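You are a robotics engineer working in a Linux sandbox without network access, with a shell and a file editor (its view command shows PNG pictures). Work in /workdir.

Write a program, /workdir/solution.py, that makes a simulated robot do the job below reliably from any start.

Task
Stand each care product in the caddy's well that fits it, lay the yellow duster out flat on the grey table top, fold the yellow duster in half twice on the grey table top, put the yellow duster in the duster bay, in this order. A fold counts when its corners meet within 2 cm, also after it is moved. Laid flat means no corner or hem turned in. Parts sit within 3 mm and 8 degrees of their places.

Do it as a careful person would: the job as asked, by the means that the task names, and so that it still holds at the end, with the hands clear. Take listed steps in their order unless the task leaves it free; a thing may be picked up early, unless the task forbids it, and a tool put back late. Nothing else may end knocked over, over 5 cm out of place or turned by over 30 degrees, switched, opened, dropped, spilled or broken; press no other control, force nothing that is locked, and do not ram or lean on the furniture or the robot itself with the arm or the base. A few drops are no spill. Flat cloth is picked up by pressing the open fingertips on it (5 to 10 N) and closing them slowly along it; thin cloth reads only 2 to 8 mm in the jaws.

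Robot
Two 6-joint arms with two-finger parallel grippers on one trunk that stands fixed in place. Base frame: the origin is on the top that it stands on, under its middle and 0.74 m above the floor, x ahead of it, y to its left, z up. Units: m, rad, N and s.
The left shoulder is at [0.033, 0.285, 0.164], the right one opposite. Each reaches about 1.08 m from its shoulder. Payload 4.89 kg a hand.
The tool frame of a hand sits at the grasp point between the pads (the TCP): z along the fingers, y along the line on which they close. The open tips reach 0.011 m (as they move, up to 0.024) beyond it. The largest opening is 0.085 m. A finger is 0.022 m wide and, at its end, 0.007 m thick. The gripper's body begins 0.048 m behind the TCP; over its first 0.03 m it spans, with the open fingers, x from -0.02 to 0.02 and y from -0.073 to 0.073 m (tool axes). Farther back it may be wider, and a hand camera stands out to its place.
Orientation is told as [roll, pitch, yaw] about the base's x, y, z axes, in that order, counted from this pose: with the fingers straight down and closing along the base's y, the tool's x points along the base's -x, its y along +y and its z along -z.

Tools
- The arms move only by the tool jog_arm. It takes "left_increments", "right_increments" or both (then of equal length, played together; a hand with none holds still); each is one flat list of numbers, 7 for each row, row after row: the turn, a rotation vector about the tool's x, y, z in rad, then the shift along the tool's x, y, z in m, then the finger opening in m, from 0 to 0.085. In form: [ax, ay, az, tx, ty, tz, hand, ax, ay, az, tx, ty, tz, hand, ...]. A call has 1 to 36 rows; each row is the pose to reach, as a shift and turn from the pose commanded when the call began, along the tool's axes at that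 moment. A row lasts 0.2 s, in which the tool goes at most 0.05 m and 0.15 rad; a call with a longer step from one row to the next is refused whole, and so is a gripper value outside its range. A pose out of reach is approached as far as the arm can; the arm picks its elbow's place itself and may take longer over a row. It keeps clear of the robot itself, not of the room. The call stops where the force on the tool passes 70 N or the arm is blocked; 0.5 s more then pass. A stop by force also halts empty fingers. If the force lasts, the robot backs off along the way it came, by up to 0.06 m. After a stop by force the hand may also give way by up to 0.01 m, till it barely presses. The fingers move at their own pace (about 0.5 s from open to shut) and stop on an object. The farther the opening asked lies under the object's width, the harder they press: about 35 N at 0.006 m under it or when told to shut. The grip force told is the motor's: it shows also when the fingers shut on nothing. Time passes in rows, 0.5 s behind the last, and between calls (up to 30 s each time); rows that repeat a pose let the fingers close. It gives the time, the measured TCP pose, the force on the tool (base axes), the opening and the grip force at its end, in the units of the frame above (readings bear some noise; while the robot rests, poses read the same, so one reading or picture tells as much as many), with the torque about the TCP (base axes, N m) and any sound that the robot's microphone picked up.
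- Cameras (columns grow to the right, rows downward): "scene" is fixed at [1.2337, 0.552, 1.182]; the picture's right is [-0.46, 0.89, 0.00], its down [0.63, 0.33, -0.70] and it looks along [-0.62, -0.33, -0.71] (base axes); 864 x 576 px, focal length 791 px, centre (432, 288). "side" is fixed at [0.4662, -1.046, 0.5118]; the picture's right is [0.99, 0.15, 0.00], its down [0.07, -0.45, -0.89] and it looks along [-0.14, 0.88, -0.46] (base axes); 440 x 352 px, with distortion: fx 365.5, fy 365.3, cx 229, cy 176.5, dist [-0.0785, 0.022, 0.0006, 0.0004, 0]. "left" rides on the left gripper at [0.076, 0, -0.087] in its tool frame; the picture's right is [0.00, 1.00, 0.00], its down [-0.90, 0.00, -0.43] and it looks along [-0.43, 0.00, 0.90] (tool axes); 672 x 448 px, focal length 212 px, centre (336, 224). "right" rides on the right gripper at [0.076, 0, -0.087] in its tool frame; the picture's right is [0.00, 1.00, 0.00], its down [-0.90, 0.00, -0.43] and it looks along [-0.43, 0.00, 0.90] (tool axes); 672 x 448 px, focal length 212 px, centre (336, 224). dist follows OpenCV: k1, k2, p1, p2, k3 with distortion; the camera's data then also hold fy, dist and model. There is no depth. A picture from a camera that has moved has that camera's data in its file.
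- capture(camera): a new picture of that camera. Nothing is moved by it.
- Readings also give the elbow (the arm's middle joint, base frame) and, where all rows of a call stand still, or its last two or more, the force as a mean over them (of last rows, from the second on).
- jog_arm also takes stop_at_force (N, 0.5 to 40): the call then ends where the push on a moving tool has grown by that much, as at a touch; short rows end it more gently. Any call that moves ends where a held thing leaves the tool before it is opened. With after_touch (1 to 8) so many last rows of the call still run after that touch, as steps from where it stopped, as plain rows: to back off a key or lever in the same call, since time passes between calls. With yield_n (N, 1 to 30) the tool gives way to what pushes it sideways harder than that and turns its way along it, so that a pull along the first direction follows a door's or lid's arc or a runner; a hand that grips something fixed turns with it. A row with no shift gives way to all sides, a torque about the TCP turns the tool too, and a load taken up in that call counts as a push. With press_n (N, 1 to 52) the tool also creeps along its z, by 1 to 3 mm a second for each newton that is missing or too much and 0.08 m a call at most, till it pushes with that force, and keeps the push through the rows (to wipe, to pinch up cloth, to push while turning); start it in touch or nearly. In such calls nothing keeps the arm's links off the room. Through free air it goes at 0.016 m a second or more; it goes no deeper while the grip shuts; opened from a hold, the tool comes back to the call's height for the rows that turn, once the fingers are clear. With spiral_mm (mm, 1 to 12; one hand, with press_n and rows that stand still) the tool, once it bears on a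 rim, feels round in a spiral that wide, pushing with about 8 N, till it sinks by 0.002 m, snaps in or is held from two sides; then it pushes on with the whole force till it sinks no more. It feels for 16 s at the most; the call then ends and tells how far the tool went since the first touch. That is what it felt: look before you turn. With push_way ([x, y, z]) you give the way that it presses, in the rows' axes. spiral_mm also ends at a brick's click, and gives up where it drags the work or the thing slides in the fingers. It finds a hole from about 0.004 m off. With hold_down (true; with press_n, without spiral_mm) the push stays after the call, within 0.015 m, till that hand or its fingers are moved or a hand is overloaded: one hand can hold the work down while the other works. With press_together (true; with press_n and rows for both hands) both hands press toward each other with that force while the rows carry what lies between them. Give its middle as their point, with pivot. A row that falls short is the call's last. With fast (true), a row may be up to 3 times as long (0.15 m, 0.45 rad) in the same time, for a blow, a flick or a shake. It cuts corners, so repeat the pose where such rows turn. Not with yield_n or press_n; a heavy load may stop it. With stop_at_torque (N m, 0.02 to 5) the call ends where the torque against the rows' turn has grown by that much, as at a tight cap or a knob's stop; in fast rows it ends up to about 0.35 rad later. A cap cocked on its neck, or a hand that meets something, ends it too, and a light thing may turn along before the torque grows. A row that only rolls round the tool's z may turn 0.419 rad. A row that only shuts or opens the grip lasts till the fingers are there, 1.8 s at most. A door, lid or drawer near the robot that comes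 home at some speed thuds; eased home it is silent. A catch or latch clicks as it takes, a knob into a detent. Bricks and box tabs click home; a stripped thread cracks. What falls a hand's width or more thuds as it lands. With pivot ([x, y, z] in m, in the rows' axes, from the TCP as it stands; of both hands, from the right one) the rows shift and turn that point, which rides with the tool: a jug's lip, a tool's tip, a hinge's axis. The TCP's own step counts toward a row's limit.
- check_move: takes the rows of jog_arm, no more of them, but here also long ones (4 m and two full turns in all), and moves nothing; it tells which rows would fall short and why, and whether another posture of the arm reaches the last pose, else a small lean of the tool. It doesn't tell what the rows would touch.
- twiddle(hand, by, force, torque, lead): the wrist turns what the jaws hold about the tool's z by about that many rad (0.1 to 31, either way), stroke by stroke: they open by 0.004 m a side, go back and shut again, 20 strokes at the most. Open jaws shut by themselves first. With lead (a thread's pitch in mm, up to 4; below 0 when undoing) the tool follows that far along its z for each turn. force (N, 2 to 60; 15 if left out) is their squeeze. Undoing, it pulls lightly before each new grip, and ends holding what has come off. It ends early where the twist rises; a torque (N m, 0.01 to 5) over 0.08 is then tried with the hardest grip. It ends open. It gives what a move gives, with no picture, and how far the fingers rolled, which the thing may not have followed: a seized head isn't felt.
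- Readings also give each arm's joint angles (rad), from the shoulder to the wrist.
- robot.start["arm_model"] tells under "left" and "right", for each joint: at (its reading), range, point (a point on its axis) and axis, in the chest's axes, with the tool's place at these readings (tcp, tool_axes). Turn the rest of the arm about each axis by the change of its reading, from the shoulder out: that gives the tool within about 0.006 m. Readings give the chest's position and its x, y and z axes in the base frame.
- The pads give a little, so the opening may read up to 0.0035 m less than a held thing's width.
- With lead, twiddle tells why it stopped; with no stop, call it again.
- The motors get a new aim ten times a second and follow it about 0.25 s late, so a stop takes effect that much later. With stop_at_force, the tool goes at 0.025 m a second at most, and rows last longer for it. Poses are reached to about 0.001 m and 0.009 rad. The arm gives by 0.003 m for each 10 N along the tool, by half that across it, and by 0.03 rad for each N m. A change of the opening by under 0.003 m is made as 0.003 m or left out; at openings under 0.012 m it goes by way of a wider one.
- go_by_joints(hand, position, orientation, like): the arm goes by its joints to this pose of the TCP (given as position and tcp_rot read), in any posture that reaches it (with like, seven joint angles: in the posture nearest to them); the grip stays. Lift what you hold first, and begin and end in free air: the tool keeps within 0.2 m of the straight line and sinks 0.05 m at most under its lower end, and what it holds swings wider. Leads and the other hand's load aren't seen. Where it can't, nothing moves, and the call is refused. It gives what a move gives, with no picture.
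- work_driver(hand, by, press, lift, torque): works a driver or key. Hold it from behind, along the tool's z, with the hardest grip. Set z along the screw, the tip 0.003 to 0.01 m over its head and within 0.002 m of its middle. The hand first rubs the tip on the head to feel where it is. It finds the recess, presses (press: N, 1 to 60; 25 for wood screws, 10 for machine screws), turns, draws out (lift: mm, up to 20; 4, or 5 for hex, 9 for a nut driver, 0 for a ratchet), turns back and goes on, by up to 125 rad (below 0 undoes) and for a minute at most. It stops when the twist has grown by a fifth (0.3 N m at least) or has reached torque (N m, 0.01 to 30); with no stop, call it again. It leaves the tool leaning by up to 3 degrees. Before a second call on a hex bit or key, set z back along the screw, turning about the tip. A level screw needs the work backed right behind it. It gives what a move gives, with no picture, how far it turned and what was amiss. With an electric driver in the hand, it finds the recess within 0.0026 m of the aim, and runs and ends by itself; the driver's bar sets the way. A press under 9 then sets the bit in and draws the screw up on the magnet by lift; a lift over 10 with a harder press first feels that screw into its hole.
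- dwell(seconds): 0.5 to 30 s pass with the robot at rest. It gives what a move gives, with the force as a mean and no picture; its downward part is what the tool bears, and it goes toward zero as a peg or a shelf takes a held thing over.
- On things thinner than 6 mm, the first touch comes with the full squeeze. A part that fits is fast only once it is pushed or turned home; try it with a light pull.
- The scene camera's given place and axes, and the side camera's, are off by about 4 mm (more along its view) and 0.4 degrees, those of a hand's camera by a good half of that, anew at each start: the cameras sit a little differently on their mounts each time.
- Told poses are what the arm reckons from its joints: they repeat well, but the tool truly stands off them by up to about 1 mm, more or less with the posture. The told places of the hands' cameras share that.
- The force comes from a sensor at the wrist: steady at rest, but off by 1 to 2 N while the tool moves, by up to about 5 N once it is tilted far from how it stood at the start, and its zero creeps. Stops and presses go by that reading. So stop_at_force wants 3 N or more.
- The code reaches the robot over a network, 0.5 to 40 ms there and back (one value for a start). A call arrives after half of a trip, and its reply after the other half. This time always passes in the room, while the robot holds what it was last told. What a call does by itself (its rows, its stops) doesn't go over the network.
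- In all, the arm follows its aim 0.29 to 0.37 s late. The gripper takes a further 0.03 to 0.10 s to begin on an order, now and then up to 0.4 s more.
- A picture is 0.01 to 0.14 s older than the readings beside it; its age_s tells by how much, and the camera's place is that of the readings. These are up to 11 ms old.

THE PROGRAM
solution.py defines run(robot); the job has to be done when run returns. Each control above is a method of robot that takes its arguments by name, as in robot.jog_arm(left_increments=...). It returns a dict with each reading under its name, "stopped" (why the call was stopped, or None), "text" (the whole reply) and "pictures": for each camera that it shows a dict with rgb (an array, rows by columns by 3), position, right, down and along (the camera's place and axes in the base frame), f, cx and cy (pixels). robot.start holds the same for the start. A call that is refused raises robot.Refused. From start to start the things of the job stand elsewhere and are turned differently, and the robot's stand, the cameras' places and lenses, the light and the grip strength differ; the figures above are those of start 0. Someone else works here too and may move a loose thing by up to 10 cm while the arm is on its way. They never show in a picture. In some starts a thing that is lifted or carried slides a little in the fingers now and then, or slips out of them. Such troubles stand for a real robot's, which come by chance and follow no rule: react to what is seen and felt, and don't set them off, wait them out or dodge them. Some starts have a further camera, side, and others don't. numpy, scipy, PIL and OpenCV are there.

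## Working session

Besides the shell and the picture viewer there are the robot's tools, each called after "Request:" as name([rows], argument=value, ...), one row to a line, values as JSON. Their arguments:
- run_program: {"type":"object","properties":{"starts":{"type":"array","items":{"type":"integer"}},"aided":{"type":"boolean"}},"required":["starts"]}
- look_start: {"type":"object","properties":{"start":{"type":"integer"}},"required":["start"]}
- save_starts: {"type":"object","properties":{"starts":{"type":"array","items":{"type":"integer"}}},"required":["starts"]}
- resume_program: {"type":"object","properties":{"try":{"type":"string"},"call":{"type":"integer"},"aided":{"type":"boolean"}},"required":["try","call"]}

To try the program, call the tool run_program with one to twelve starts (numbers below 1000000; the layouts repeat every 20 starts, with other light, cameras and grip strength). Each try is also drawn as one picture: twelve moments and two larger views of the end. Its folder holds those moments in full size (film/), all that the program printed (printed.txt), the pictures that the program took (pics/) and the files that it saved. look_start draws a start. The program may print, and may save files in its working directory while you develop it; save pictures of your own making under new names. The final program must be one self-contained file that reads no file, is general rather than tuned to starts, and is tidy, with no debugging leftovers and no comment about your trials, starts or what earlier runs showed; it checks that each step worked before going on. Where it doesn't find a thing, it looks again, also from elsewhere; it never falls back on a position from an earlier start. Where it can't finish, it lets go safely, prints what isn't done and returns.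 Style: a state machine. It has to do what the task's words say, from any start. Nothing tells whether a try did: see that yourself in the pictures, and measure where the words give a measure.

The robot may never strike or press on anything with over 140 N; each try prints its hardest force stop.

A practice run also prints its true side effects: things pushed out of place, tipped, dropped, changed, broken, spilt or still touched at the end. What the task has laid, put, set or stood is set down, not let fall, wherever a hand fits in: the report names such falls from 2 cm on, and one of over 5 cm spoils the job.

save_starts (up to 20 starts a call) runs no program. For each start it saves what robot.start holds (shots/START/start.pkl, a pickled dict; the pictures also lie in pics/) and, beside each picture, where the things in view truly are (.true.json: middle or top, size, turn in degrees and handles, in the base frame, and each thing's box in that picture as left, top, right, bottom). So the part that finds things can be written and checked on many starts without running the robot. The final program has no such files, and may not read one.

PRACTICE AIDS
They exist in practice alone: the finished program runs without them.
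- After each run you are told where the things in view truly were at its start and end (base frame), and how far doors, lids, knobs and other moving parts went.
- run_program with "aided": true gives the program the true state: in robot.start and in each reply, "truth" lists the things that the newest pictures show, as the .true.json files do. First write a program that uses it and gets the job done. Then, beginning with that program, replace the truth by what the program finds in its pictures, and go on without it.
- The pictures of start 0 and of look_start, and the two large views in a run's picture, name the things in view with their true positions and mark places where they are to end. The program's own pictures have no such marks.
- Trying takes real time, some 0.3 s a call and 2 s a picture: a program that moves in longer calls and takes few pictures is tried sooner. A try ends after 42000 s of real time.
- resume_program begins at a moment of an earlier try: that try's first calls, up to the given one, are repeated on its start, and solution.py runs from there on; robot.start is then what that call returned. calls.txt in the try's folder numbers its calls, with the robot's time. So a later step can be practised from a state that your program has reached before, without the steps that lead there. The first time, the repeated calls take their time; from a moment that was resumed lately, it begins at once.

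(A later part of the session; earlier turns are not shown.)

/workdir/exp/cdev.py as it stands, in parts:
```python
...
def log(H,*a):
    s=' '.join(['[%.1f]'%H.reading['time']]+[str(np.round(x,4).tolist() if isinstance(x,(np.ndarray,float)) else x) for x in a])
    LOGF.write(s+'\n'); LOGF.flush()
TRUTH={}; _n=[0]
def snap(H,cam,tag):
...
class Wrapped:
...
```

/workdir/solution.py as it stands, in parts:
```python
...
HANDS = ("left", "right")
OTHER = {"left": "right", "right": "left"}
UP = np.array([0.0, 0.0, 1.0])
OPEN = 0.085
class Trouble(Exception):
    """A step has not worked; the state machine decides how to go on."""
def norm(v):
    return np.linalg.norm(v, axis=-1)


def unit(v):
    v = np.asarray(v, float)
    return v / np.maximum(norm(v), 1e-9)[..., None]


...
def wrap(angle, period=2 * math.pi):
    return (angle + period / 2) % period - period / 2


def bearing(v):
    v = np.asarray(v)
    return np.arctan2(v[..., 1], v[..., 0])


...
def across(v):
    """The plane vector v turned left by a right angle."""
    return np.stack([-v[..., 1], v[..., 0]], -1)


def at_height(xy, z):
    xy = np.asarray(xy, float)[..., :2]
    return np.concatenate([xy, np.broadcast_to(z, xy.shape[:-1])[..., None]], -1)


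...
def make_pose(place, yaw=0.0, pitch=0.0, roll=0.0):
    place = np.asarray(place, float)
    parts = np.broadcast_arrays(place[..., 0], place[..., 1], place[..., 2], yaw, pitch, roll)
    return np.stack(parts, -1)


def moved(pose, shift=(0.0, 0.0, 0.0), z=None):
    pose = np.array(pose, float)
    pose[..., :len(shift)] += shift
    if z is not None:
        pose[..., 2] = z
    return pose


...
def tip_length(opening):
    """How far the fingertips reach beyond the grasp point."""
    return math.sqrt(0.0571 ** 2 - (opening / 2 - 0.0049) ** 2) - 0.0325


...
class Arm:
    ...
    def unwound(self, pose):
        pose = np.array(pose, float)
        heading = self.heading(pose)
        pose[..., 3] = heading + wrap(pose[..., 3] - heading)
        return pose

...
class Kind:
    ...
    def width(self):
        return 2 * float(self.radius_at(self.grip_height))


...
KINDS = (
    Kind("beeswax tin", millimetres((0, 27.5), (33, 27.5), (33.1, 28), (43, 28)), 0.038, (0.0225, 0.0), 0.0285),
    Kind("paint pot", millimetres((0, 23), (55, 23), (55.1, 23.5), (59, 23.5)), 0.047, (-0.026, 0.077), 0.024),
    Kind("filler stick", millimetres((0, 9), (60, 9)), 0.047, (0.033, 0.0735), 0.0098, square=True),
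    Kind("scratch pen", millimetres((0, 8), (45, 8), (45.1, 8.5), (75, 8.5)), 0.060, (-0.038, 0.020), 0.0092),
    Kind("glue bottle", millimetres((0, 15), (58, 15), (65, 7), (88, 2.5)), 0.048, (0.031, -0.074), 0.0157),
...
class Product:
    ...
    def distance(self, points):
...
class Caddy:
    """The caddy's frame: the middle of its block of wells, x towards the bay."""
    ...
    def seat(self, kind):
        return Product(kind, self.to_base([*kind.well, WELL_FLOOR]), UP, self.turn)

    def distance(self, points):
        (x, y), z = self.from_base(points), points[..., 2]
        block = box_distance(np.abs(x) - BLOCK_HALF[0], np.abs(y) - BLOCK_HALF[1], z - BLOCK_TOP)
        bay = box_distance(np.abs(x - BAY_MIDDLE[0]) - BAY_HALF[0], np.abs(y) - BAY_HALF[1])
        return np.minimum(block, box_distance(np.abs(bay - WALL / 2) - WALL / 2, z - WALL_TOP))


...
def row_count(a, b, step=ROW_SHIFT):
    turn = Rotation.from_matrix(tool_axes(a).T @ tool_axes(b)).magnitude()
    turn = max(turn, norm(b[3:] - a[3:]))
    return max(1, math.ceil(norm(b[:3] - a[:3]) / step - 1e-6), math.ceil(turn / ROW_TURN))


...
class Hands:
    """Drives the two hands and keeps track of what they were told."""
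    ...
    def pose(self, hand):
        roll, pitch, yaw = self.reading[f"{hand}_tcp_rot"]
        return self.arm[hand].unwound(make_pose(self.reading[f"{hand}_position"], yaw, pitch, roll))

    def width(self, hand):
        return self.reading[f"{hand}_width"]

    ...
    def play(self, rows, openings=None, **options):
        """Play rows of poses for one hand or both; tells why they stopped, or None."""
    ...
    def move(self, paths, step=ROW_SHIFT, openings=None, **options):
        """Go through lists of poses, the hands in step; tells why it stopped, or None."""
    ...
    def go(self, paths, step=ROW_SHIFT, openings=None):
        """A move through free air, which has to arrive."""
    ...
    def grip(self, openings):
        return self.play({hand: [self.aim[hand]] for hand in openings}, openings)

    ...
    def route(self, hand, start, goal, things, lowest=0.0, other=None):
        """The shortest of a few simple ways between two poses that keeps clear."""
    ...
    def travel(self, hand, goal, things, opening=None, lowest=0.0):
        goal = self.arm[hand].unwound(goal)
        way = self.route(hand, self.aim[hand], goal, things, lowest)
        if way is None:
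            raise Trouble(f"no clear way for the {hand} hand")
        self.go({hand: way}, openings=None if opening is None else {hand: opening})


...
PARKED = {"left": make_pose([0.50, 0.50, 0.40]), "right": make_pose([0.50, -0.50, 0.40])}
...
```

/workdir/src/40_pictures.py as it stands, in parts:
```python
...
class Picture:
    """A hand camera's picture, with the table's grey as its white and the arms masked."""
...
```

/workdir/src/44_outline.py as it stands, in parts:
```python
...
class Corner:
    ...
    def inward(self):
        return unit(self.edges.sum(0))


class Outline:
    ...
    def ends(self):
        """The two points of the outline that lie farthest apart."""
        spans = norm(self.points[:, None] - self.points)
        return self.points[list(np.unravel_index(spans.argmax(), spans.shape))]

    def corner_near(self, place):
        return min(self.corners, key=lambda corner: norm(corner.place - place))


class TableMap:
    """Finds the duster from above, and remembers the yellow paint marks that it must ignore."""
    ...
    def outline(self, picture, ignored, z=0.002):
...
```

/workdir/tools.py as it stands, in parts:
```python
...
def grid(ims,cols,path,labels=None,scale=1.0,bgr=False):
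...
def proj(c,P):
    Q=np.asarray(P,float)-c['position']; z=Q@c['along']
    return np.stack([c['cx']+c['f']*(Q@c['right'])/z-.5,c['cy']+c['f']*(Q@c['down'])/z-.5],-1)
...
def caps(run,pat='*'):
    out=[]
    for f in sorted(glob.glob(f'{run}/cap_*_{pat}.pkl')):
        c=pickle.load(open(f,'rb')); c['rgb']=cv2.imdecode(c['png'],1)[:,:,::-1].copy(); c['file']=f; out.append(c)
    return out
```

View /workdir/v/g.png

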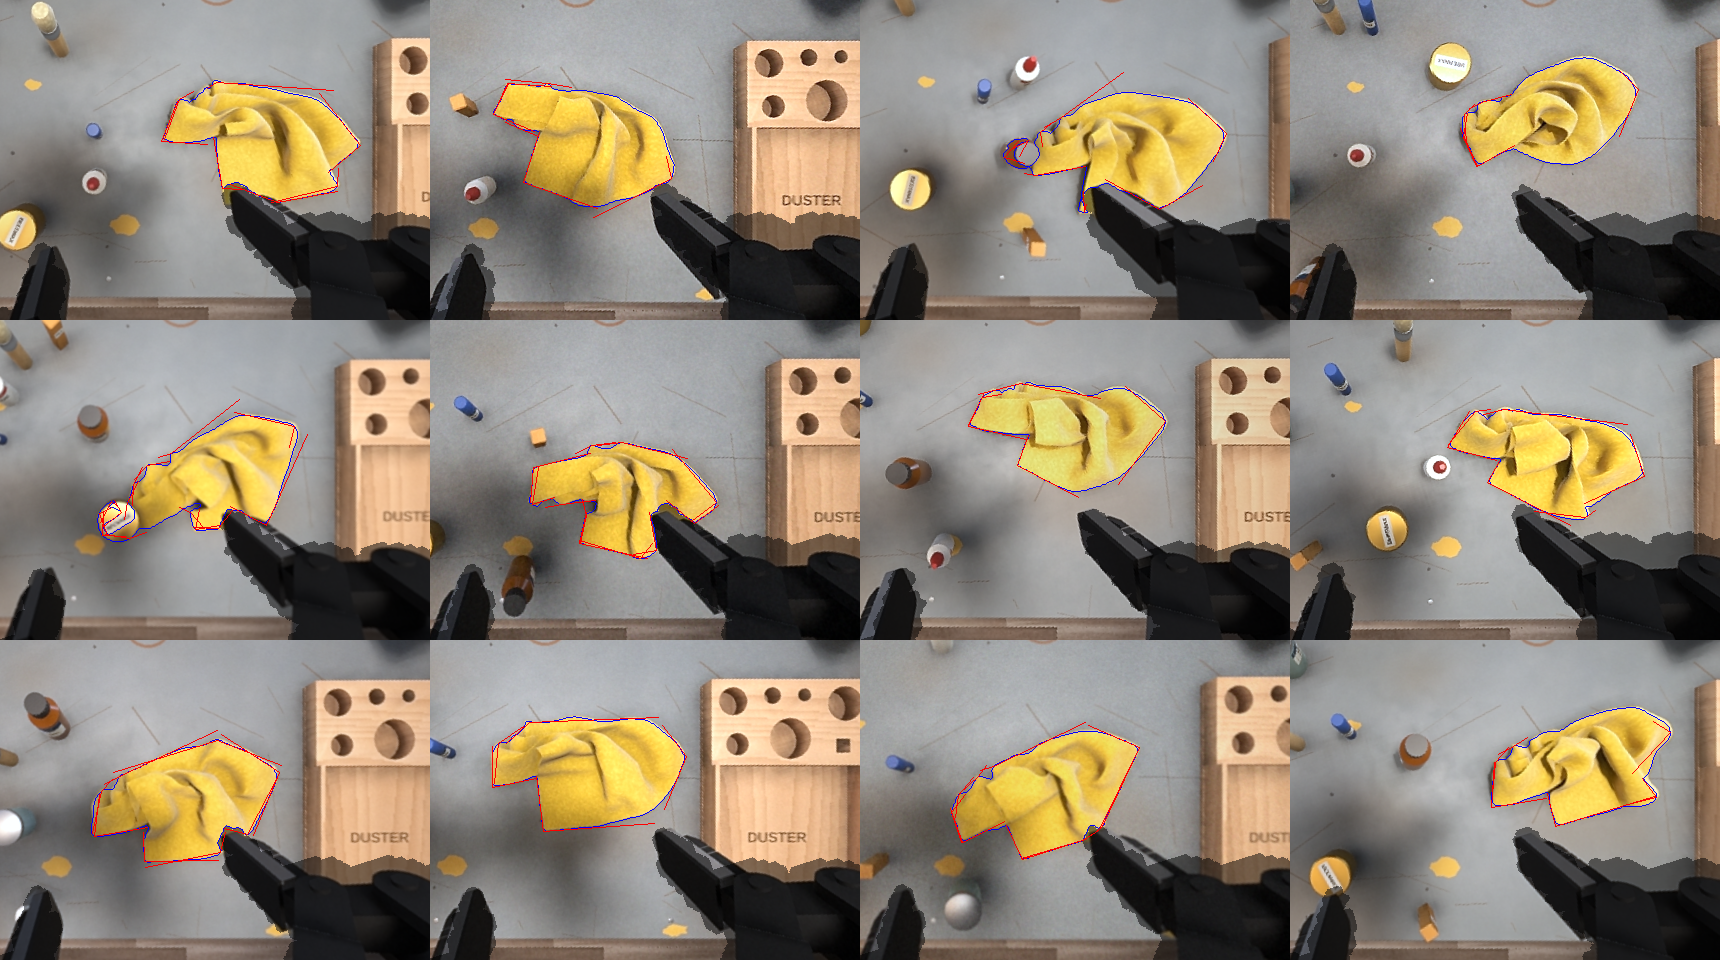

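```bash
cd /workdir && cat > src/55_pinch.py <<'E'
# ---------------------------------------------------------------- carrying cloth

PINCH_OPENING, PINCH_FORCE, HOVER = 0.04, 7.0, 0.07
TIP = tip_length(0.0)
CLOTH_IN_JAWS = 0.0007


@dataclass
class Pinch:
    """Where cloth is pinched, the line on which the fingers close, and the fingertips' way.

    Each station of the way is (x, y, z, turn, lean x, lean y): the turn counts from the
    pinch, and the lean points to where the wrist goes, with its angle as its length.
    """
    place: np.ndarray
    line: np.ndarray
    way: np.ndarray
    opening: float = PINCH_OPENING
    lean: tuple = (0.0, 0.0)

    def poses(self, arm, flipped):
        """The hand's poses: above the pinch, at it, and along the way."""
        stations = np.vstack([[*self.place, HOVER, 0, *self.lean], [*self.place, 0, 0, *self.lean], self.way])
        yaws = bearing(self.line) + (math.pi / 2 if flipped else -math.pi / 2) + stations[:, 3]
        turns = Rotation.from_rotvec(at_height(across(stations[:, 4:]), 0.0)) * Rotation.from_euler("z", yaws)
        poses = np.hstack([stations[:, :3] + TIP * turns.apply(UP), turns.as_euler("ZYX")])
        poses[:, 3] = np.unwrap(poses[:, 3])
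        poses[:, 3] += arm.unwound(poses[0])[3] - poses[0, 3]
        return poses


def station(place, z, turn=0.0, lean=(0.0, 0.0)):
    return np.array([*place, z, turn, *lean])


def plan_pinches(hands, pinches, things):
    """The (cost, {hand: (pinch, poses)}) that carries out these pinches best, or None."""
    plans = []
    for users in itertools.permutations(HANDS, len(pinches)):
        for flips in itertools.product((False, True), repeat=len(pinches)):
            plan = {hand: (pinch, pinch.poses(hands.arm[hand], flip))
                    for hand, pinch, flip in zip(users, pinches, flips)}
            fine = {hand: np.concatenate(np.linspace(poses[:-1], poses[1:], 4, axis=1))
                    for hand, (_, poses) in plan.items()}
            gap = min(hands.gap(hand, fine[hand], pinch.opening, things,
                                fine.get(OTHER[hand], PARKED[OTHER[hand]])).min()
                      for hand, (pinch, _) in plan.items())
            if gap > 0:
                twist = sum(np.abs(poses[:, 3]).mean() for _, poses in plan.values())
                reach = sum(norm(poses[:, :2] - hands.arm[hand].foot[:2]).mean() for hand, (_, poses) in plan.items())
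                plans.append((0.2 * twist + reach + 100 * max(0.011 - gap, 0), plan))
    return min(plans, key=lambda plan: plan[0], default=None)


E
cat > exp/c1.py <<'E'
def setup(robot):
    global H,cad,things,TM,ymid,right_side,front
    H=Hands(Wrapped(robot)); TM=TableMap()
    snap(H,'scene','scene')
    cad=Caddy(np.array(TRUTH['oak caddy']['centre'][:2])-[0.105,0],0.0)
    things=[cad]+[cad.seat(k) for k in KINDS]
    right_side=cad.place[1]-.11; front=cad.place[0]+.27; ymid=min(0,right_side-.26)
def both(goals,openings=None):
    goals={h:H.arm[h].unwound(g) for h,g in goals.items()}
    n=max(row_count(H.aim[h],g,.02) for h,g in goals.items())
    L={h:np.linspace(H.aim[h],goals.get(h,H.aim[h]),n+1) for h in HANDS}
    if min(H.gap(h,L[h],H.opening[h],things,L[OTHER[h]]).min() for h in HANDS)>0: return H.go(goals,openings=openings)
    log(H,'one by one')
    order=sorted(goals,key=lambda h:H.route(h,H.aim[h],goals[h],things) is None)
    for h in order: H.travel(h,goals[h],things,(openings or {}).get(h))
def look(tag,y=None,x=.36):
    y=ymid if y is None else y
    both({'right':make_pose([x,y-.05,.40]),'left':make_pose([.42,max(y+.33,.3),.40])},{h:OPEN for h in HANDS})
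    p=snap(H,'right',tag); P=Picture(p,p['arms'])
    o=TM.outline(P,cad.distance(at_height(MAP,0.02))<.012)
    log(H,'outline area %.3f cut %.2f'%(o.area/SIDE**2,o.cut),[(k.place.round(3).tolist(),round(math.degrees(k.angle)),k.lengths.round(2).tolist()) for k in o.corners])
    return o
def shots(plan,tag):
    for h in plan: snap(H,h,tag)
def take(pinches,tag,pics=True):
    pl=plan_pinches(H,pinches,things)
    if not pl: raise Trouble('no plan '+tag)
    plan=pl[1]; log(H,'plan',tag,{h:p[1].round(3).tolist() for h,p in plan.items()})
    op={h:p[0].opening for h,p in plan.items()}
    both({h:plan[h][1][0] if h in plan else PARKED[h] for h in HANDS},op)
    H.go({h:moved(p[1][1],(0,0,.004+getattr(p[0],'z',0))) for h,p in plan.items()})
    n=6
    s=H.play({h:[H.aim[h]]*(n+2) for h in plan},{h:np.r_[op[h],np.linspace(op[h],0,n+1)] for h in plan},press_n=PINCH_FORCE)
    log(H,'pinched',s,[(H.width(h),H.reading[h+'_gripper_force'],H.pose(h)[2].round(4),H.reading[h+'_wrist_force']) for h in plan])
    if pics: shots(plan,tag+' pinched')
    return plan
def carry(plan,a,b,tag,step=.03,pics=True):
    s=H.move({h:p[1][2:][a:b] for h,p in plan.items()},step)
    log(H,'carried',s,[(H.width(h),H.reading[h+'_gripper_force'],H.reading[h+'_wrist_force'],(H.pose(h)-H.aim[h])[:3].round(4).tolist()) for h in plan])
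    if pics: shots(plan,tag); snap(H,'scene',tag)
def release(plan,tag,w=.045,pics=True):
    H.grip({h:w for h in plan})
    if pics: shots(plan,tag+' open')
    H.go({h:moved(H.aim[h],(0,0,.08)) for h in plan})
    if pics: shots(plan,tag+' up')
def cornerness(k): return min(k.lengths.min(),.06)+.2*min(k.lengths.max(),.12)-.15*abs(k.angle-math.pi/2)
def hang(o):
    k=max(o.corners,key=cornerness); p=k.place+.025*k.inward
    t=wrap(math.pi/2-bearing(k.inward)); t=0 if abs(t)>2.4 else t
    x=front-.17; y0=right_side-.11
    plan=take([Pinch(p,k.inward,[station(p,.12),station((x,y0),.47,t),station((x,y0-.52),.012,t)])],'hang',False)
    carry(plan,0,2,'hanging',.045,False); carry(plan,2,3,'laid',pics=False); release(plan,'hang',pics=False)
def spread_way(a,b,toward,depth,extra=0.0,margin=.08):
    span=norm(a-b)+extra; m=(a+b)/2; u=unit(a-b); sgn=np.sign(u[1]); v=np.array([0,sgn]); t=wrap(bearing(v)-bearing(u))
    x0,x1=(front-.01,.15) if toward else (front-.04-depth-margin,front-.04)
    W=[]
    for s,p in ((1,a),(-1,b)):
        W.append([station(p,.10),station(np.array([x0,ymid])+s*v*span/2,depth+.05,t),station(np.array([x1,ymid])+s*v*span/2,.004,t)])
    return W
def kite(o):
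    e=o.ends(); ks=[o.corner_near(p) for p in e]; ks.sort(key=lambda k:k.place[1]); A,C=ks; log(H,'kite',norm(e[0]-e[1]))
    axis=unit(C.place-A.place); a=A.place+.03*axis
    j=np.argmax(C.lengths); d=min(C.lengths[j]-.02,.09); n=unit(C.inward-(C.inward@C.edges[j])*C.edges[j])
    p=C.place+d*C.edges[j]+.014*n
    W=spread_way(a,p,True,.27)
    plan=take([Pinch(a,axis,W[0]),Pinch(p,n,W[1])],'kite')
    carry(plan,0,2,'kite hanging',.04); carry(plan,2,3,'kite laid',pics=False); release(plan,'kite',pics=False)
def hems(o):
    R=[]
    for a,b in zip(o.corners,o.corners[1:]+o.corners[:1]):
        R.append((abs(norm(a.place-b.place)-SIDE)/.02+(abs(a.angle-math.pi/2)+abs(b.angle-math.pi/2))/.25,a,b))
    return min(R,key=lambda r:r[0])
def spread(o):
    c,A,B=hems(o); log(H,'hem',c,A.place,B.place)
    a,b=(k.place+.025*k.inward for k in (A,B))
    body=across(B.place-A.place)
    W=spread_way(a,b,body[0]>0,.29,.004)
    plan=take([Pinch(a,A.inward,W[0]),Pinch(b,B.inward,W[1])],'spread')
    carry(plan,0,2,'spread hanging',.04); carry(plan,2,3,'spread laid'); release(plan,'spread')
E
cat > exp/m1.py <<'E'
def run(robot):
    setup(robot)
    hang(look('start',.0,.38))
    kite(look('kite',ymid-.12,.42))
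    spread(look('half'))
    look('flat')
E
cat > build.sh <<'E'
#!/bin/bash
cat src/[0-5]*.py "$@" > solution.py; python3 -m py_compile solution.py
E
chmod +x build.sh; ./build.sh exp/cdev.py exp/c1.py exp/m1.py
```

```text
(no output)
```

Request:
resume_program(try="004_start6", call=174, aided=true)

```text
start 6: the program crashed; ended at 218 s after 1 calls; force stops 0; side effects: none; picture: runs/005_start6/film.png
truly, at the start (base frame, m): oak oil bottle middle [0.444, -0.329, 0.053], turned -136.0 degrees; touch-up paint pot middle [0.146, -0.545, 0.03], turned 138.0 degrees; wax brush middle [0.313, -0.429, 0.053], turned 87.0 degrees; scratch pen middle [0.32, -0.254, 0.038], turned 112.0 degrees; beeswax tin middle [0.476, -0.518, 0.022], turned -129.0 degrees; glue bottle middle [0.46, -0.42, 0.044], turned -55.0 degrees; wax filler stick middle [0.262, -0.314, 0.03], turned -49.0 degrees; yellow duster middle [0.33, -0.073, 0.017], its own corners [[0.364, -0.161, 0.001], [0.283, -0.088, 0.001], [0.336, 0.046, 0.001], [0.435, -0.114, 0.001]], 33% lying open; grey table top top [0.25, -0.1, 0.0], turned 90.0 degrees; duster bay top [0.442, 0.23, 0.006], turned 90.0 degrees; oak caddy middle [0.385, 0.23, 0.017], turned 90.0 degrees
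truly, at the end (base frame, m): oak oil bottle middle [0.252, 0.15, 0.059], turned -136.0 degrees; touch-up paint pot middle [0.252, 0.307, 0.036], turned 139.0 degrees; wax brush middle [0.243, 0.206, 0.059], turned 103.0 degrees; scratch pen middle [0.242, 0.25, 0.044], turned -173.0 degrees; beeswax tin middle [0.302, 0.23, 0.028], turned -115.0 degrees; glue bottle middle [0.312, 0.155, 0.05], turned -41.0 degrees; wax filler stick middle [0.312, 0.303, 0.036], turned 90.0 degrees; yellow duster middle [0.33, -0.073, 0.017], its own corners [[0.364, -0.161, 0.001], [0.283, -0.088, 0.001], [0.336, 0.046, 0.001], [0.435, -0.114, 0.001]], 33% lying open; grey table top top [0.25, -0.1, 0.0], turned 90.0 degrees; duster bay top [0.442, 0.23, 0.006], turned 90.0 degrees
Traceback (most recent call last):
  File "solution.py", line 839, in run
    setup(robot)
    ~~~~~^^^^^^^
  File "solution.py", line 763, in setup
    cad=Caddy(np.array(TRUTH['oak caddy']['centre'][:2])-[0.105,0],0.0)
                       ~~~~~^^^^^^^^^^^^^
KeyError: 'oak caddy'
```

```bash
cd /workdir && sed -i "s/cad=Caddy(np.array(TRUTH\['oak caddy'\]\['centre'\]\[:2\])-\[0.105,0\],0.0)/cad=Caddy(np.array(TRUTH['grey table top']['top'][:2])+[0.03,0.33],0.0)/" exp/c1.py && ./build.sh exp/cdev.py exp/c1.py exp/m1.py
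```

```text
(no output)
```

Request:
resume_program(try="004_start6", call=174, aided=true)

```text
start 6: the program crashed; ended at 245 s after 12 calls; force stops 0; side effects: none; picture: runs/006_start6/film.png
truly, at the start (base frame, m): oak oil bottle middle [0.444, -0.329, 0.053], turned -136.0 degrees; touch-up paint pot middle [0.146, -0.545, 0.03], turned 138.0 degrees; wax brush middle [0.313, -0.429, 0.053], turned 87.0 degrees; scratch pen middle [0.32, -0.254, 0.038], turned 112.0 degrees; beeswax tin middle [0.476, -0.518, 0.022], turned -129.0 degrees; glue bottle middle [0.46, -0.42, 0.044], turned -55.0 degrees; wax filler stick middle [0.262, -0.314, 0.03], turned -49.0 degrees; yellow duster middle [0.33, -0.073, 0.017], its own corners [[0.364, -0.161, 0.001], [0.283, -0.088, 0.001], [0.336, 0.046, 0.001], [0.435, -0.114, 0.001]], 33% lying open; grey table top top [0.25, -0.1, 0.0], turned 90.0 degrees; duster bay top [0.442, 0.23, 0.006], turned 90.0 degrees; oak caddy middle [0.385, 0.23, 0.017], turned 90.0 degrees
truly, at the end (base frame, m): oak oil bottle middle [0.252, 0.15, 0.059], turned -136.0 degrees; touch-up paint pot middle [0.252, 0.307, 0.036], turned 139.0 degrees; wax brush middle [0.243, 0.206, 0.059], turned 103.0 degrees; scratch pen middle [0.242, 0.25, 0.044], turned -173.0 degrees; beeswax tin middle [0.302, 0.23, 0.028], turned -115.0 degrees; glue bottle middle [0.312, 0.155, 0.05], turned -41.0 degrees; wax filler stick middle [0.312, 0.303, 0.036], turned 90.0 degrees; yellow duster middle [0.384, -0.327, 0.012], its own corners [[0.323, -0.239, 0.001], [0.373, -0.212, 0.029], [0.448, -0.246, 0.004], [0.378, -0.527, 0.001]], 40% lying open; grey table top top [0.25, -0.1, 0.0], turned 90.0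 degrees; duster bay top [0.442, 0.23, 0.006], turned 90.0 degrees; oak caddy middle [0.385, 0.23, 0.017], turned 90.0 degrees
Traceback (most recent call last):
  File "solution.py", line 841, in run
    kite(look('kite',ymid-.12,.42))
    ~~~~^^^^^^^^^^^^^^^^^^^^^^^^^^^
  File "solution.py", line 824, in kite
    plan=take([Pinch(a,axis,W[0]),Pinch(p,n,W[1])],'kite')
  File "solution.py", line 785, in take
    if not pl: raise Trouble('no plan '+tag)
               ^^^^^^^^^^^^^^^^^^^^^^^^^^^^^
<run_path>.Trouble: no plan kite
```

```bash
cd /workdir; cut -c1-420 runs/006*/log.txt
```

```text
[217.9] snap 1 scene scene [[0.364, -0.161, 0.001], [0.283, -0.088, 0.001], [0.336, 0.046, 0.001], [0.435, -0.114, 0.001]] 0.33 0.065
[220.9] snap 2 right start [[0.364, -0.161, 0.001], [0.283, -0.088, 0.001], [0.336, 0.046, 0.001], [0.435, -0.114, 0.001]] 0.33 0.065
[220.9] outline area 0.393 cut 0.00 [([0.276, -0.143], 149, [0.05, 0.1]), ([0.308, -0.186], 122, [0.06, 0.05]), ([0.369, -0.193], 84, [0.07, 0.06]), ([0.435, -0.115], 92, [0.16, 0.08]), ([0.32, 0.096], 109, [0.09, 0.07])]
[220.9] plan hang {'right': [[0.415, -0.1, 0.094, 0.9, 0.0, 0.0], [0.415, -0.1, 0.024, 0.9, 0.0, 0.0], [0.415, -0.1, 0.144, 0.9, 0.0, 0.0], [0.38, 0.01, 0.494, 0.0, 0.0, 0.0], [0.38, -0.51, 0.036, 0.0, 0.0, 0.0]]}
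[232.4] pinched None [(0.0019, 25.7, np.float64(0.0259), [-2.1, 0.5, 9.6])]
[235.4] carried None [(0.0019, 25.3, [0.1, -0.4, 0.3], [-0.0012, -0.0005, -0.0026])]
[240.8] carried None [(0.0019, 25.7, [0.3, 0.5, 0.5], [-0.001, -0.0012, -0.0035])]
[245.3] snap 3 right kite [[0.323, -0.239, 0.001], [0.373, -0.212, 0.029], [0.448, -0.246, 0.004], [0.378, -0.527, 0.001]] 0.4 0.038
[245.3] outline area 0.461 cut 0.00 [([0.343, -0.502], 144, [0.05, 0.27]), ([0.377, -0.527], 115, [0.06, 0.06]), ([0.413, -0.508], 141, [0.13, 0.05]), ([0.459, -0.21], 110, [0.07, 0.06]), ([0.409, -0.169], 140, [0.05, 0.07]), ([0.366, -0.168], 101, [0.06, 0.05]), ([0.307, -0.238], 109, [0.27, 0.05])]
[245.3] kite 0.3594
```

```bash
cd /workdir && cat > show.py <<'E'
import sys,glob,tools,cv2,numpy as np
run=sorted(glob.glob('runs/'+sys.argv[1]+'*'))[0]
sel=sys.argv[2].split(',') if len(sys.argv)>2 else ['*']
cs=tools.caps(run)
def ok(c):
    n=int(c['file'].split('cap_')[1][:3])
    for s in sel:
        if s=='*': return True
        if s[0].isdigit():
            a,_,b=s.partition('-')
            if int(a)<=n<=int(b or a): return True
        elif s==c['tag'].replace(' ','_'): return True
cs=[c for c in cs if ok(c)]
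ims=[]
for c in cs:
    im=c['rgb'].copy(); d=c['truth'].get('yellow duster')
    if d:
        for i,p in enumerate(d['own_corners']):
            u=tools.proj(c,p)
            if np.abs(u).max()<2000 and (np.array(p)-c['position'])@c['along']>0: cv2.circle(im,tuple(u.round().astype(int)),2,(0,0,255),-1); cv2.putText(im,str(i),tuple(u.round().astype(int)+3),0,.45,(0,0,255),1)
    ims.append(cv2.resize(im,(672,448),interpolation=cv2.INTER_AREA))
tools.grid(ims,int(sys.argv[4]) if len(sys.argv)>4 else 3,'v/g.png',[c['file'].split('cap_')[1][:-4]+' '+c['cam'] for c in cs],float(sys.argv[3]) if len(sys.argv)>3 else .8)
E
python3 show.py 006 2-3 1 2; cat runs/006*/calls.txt | tail -13
```

```text
174 217.9 s capture
175 218.0 s capture
176 220.9 s jog_arm
177 220.9 s capture
178 223.5 s jog_arm
179 224.5 s jog_arm
180 232.4 s jog_arm
181 235.4 s jog_arm
182 240.8 s jog_arm
183 242.1 s jog_arm
184 243.1 s jog_arm
185 245.3 s jog_arm
186 245.4 s capture
```

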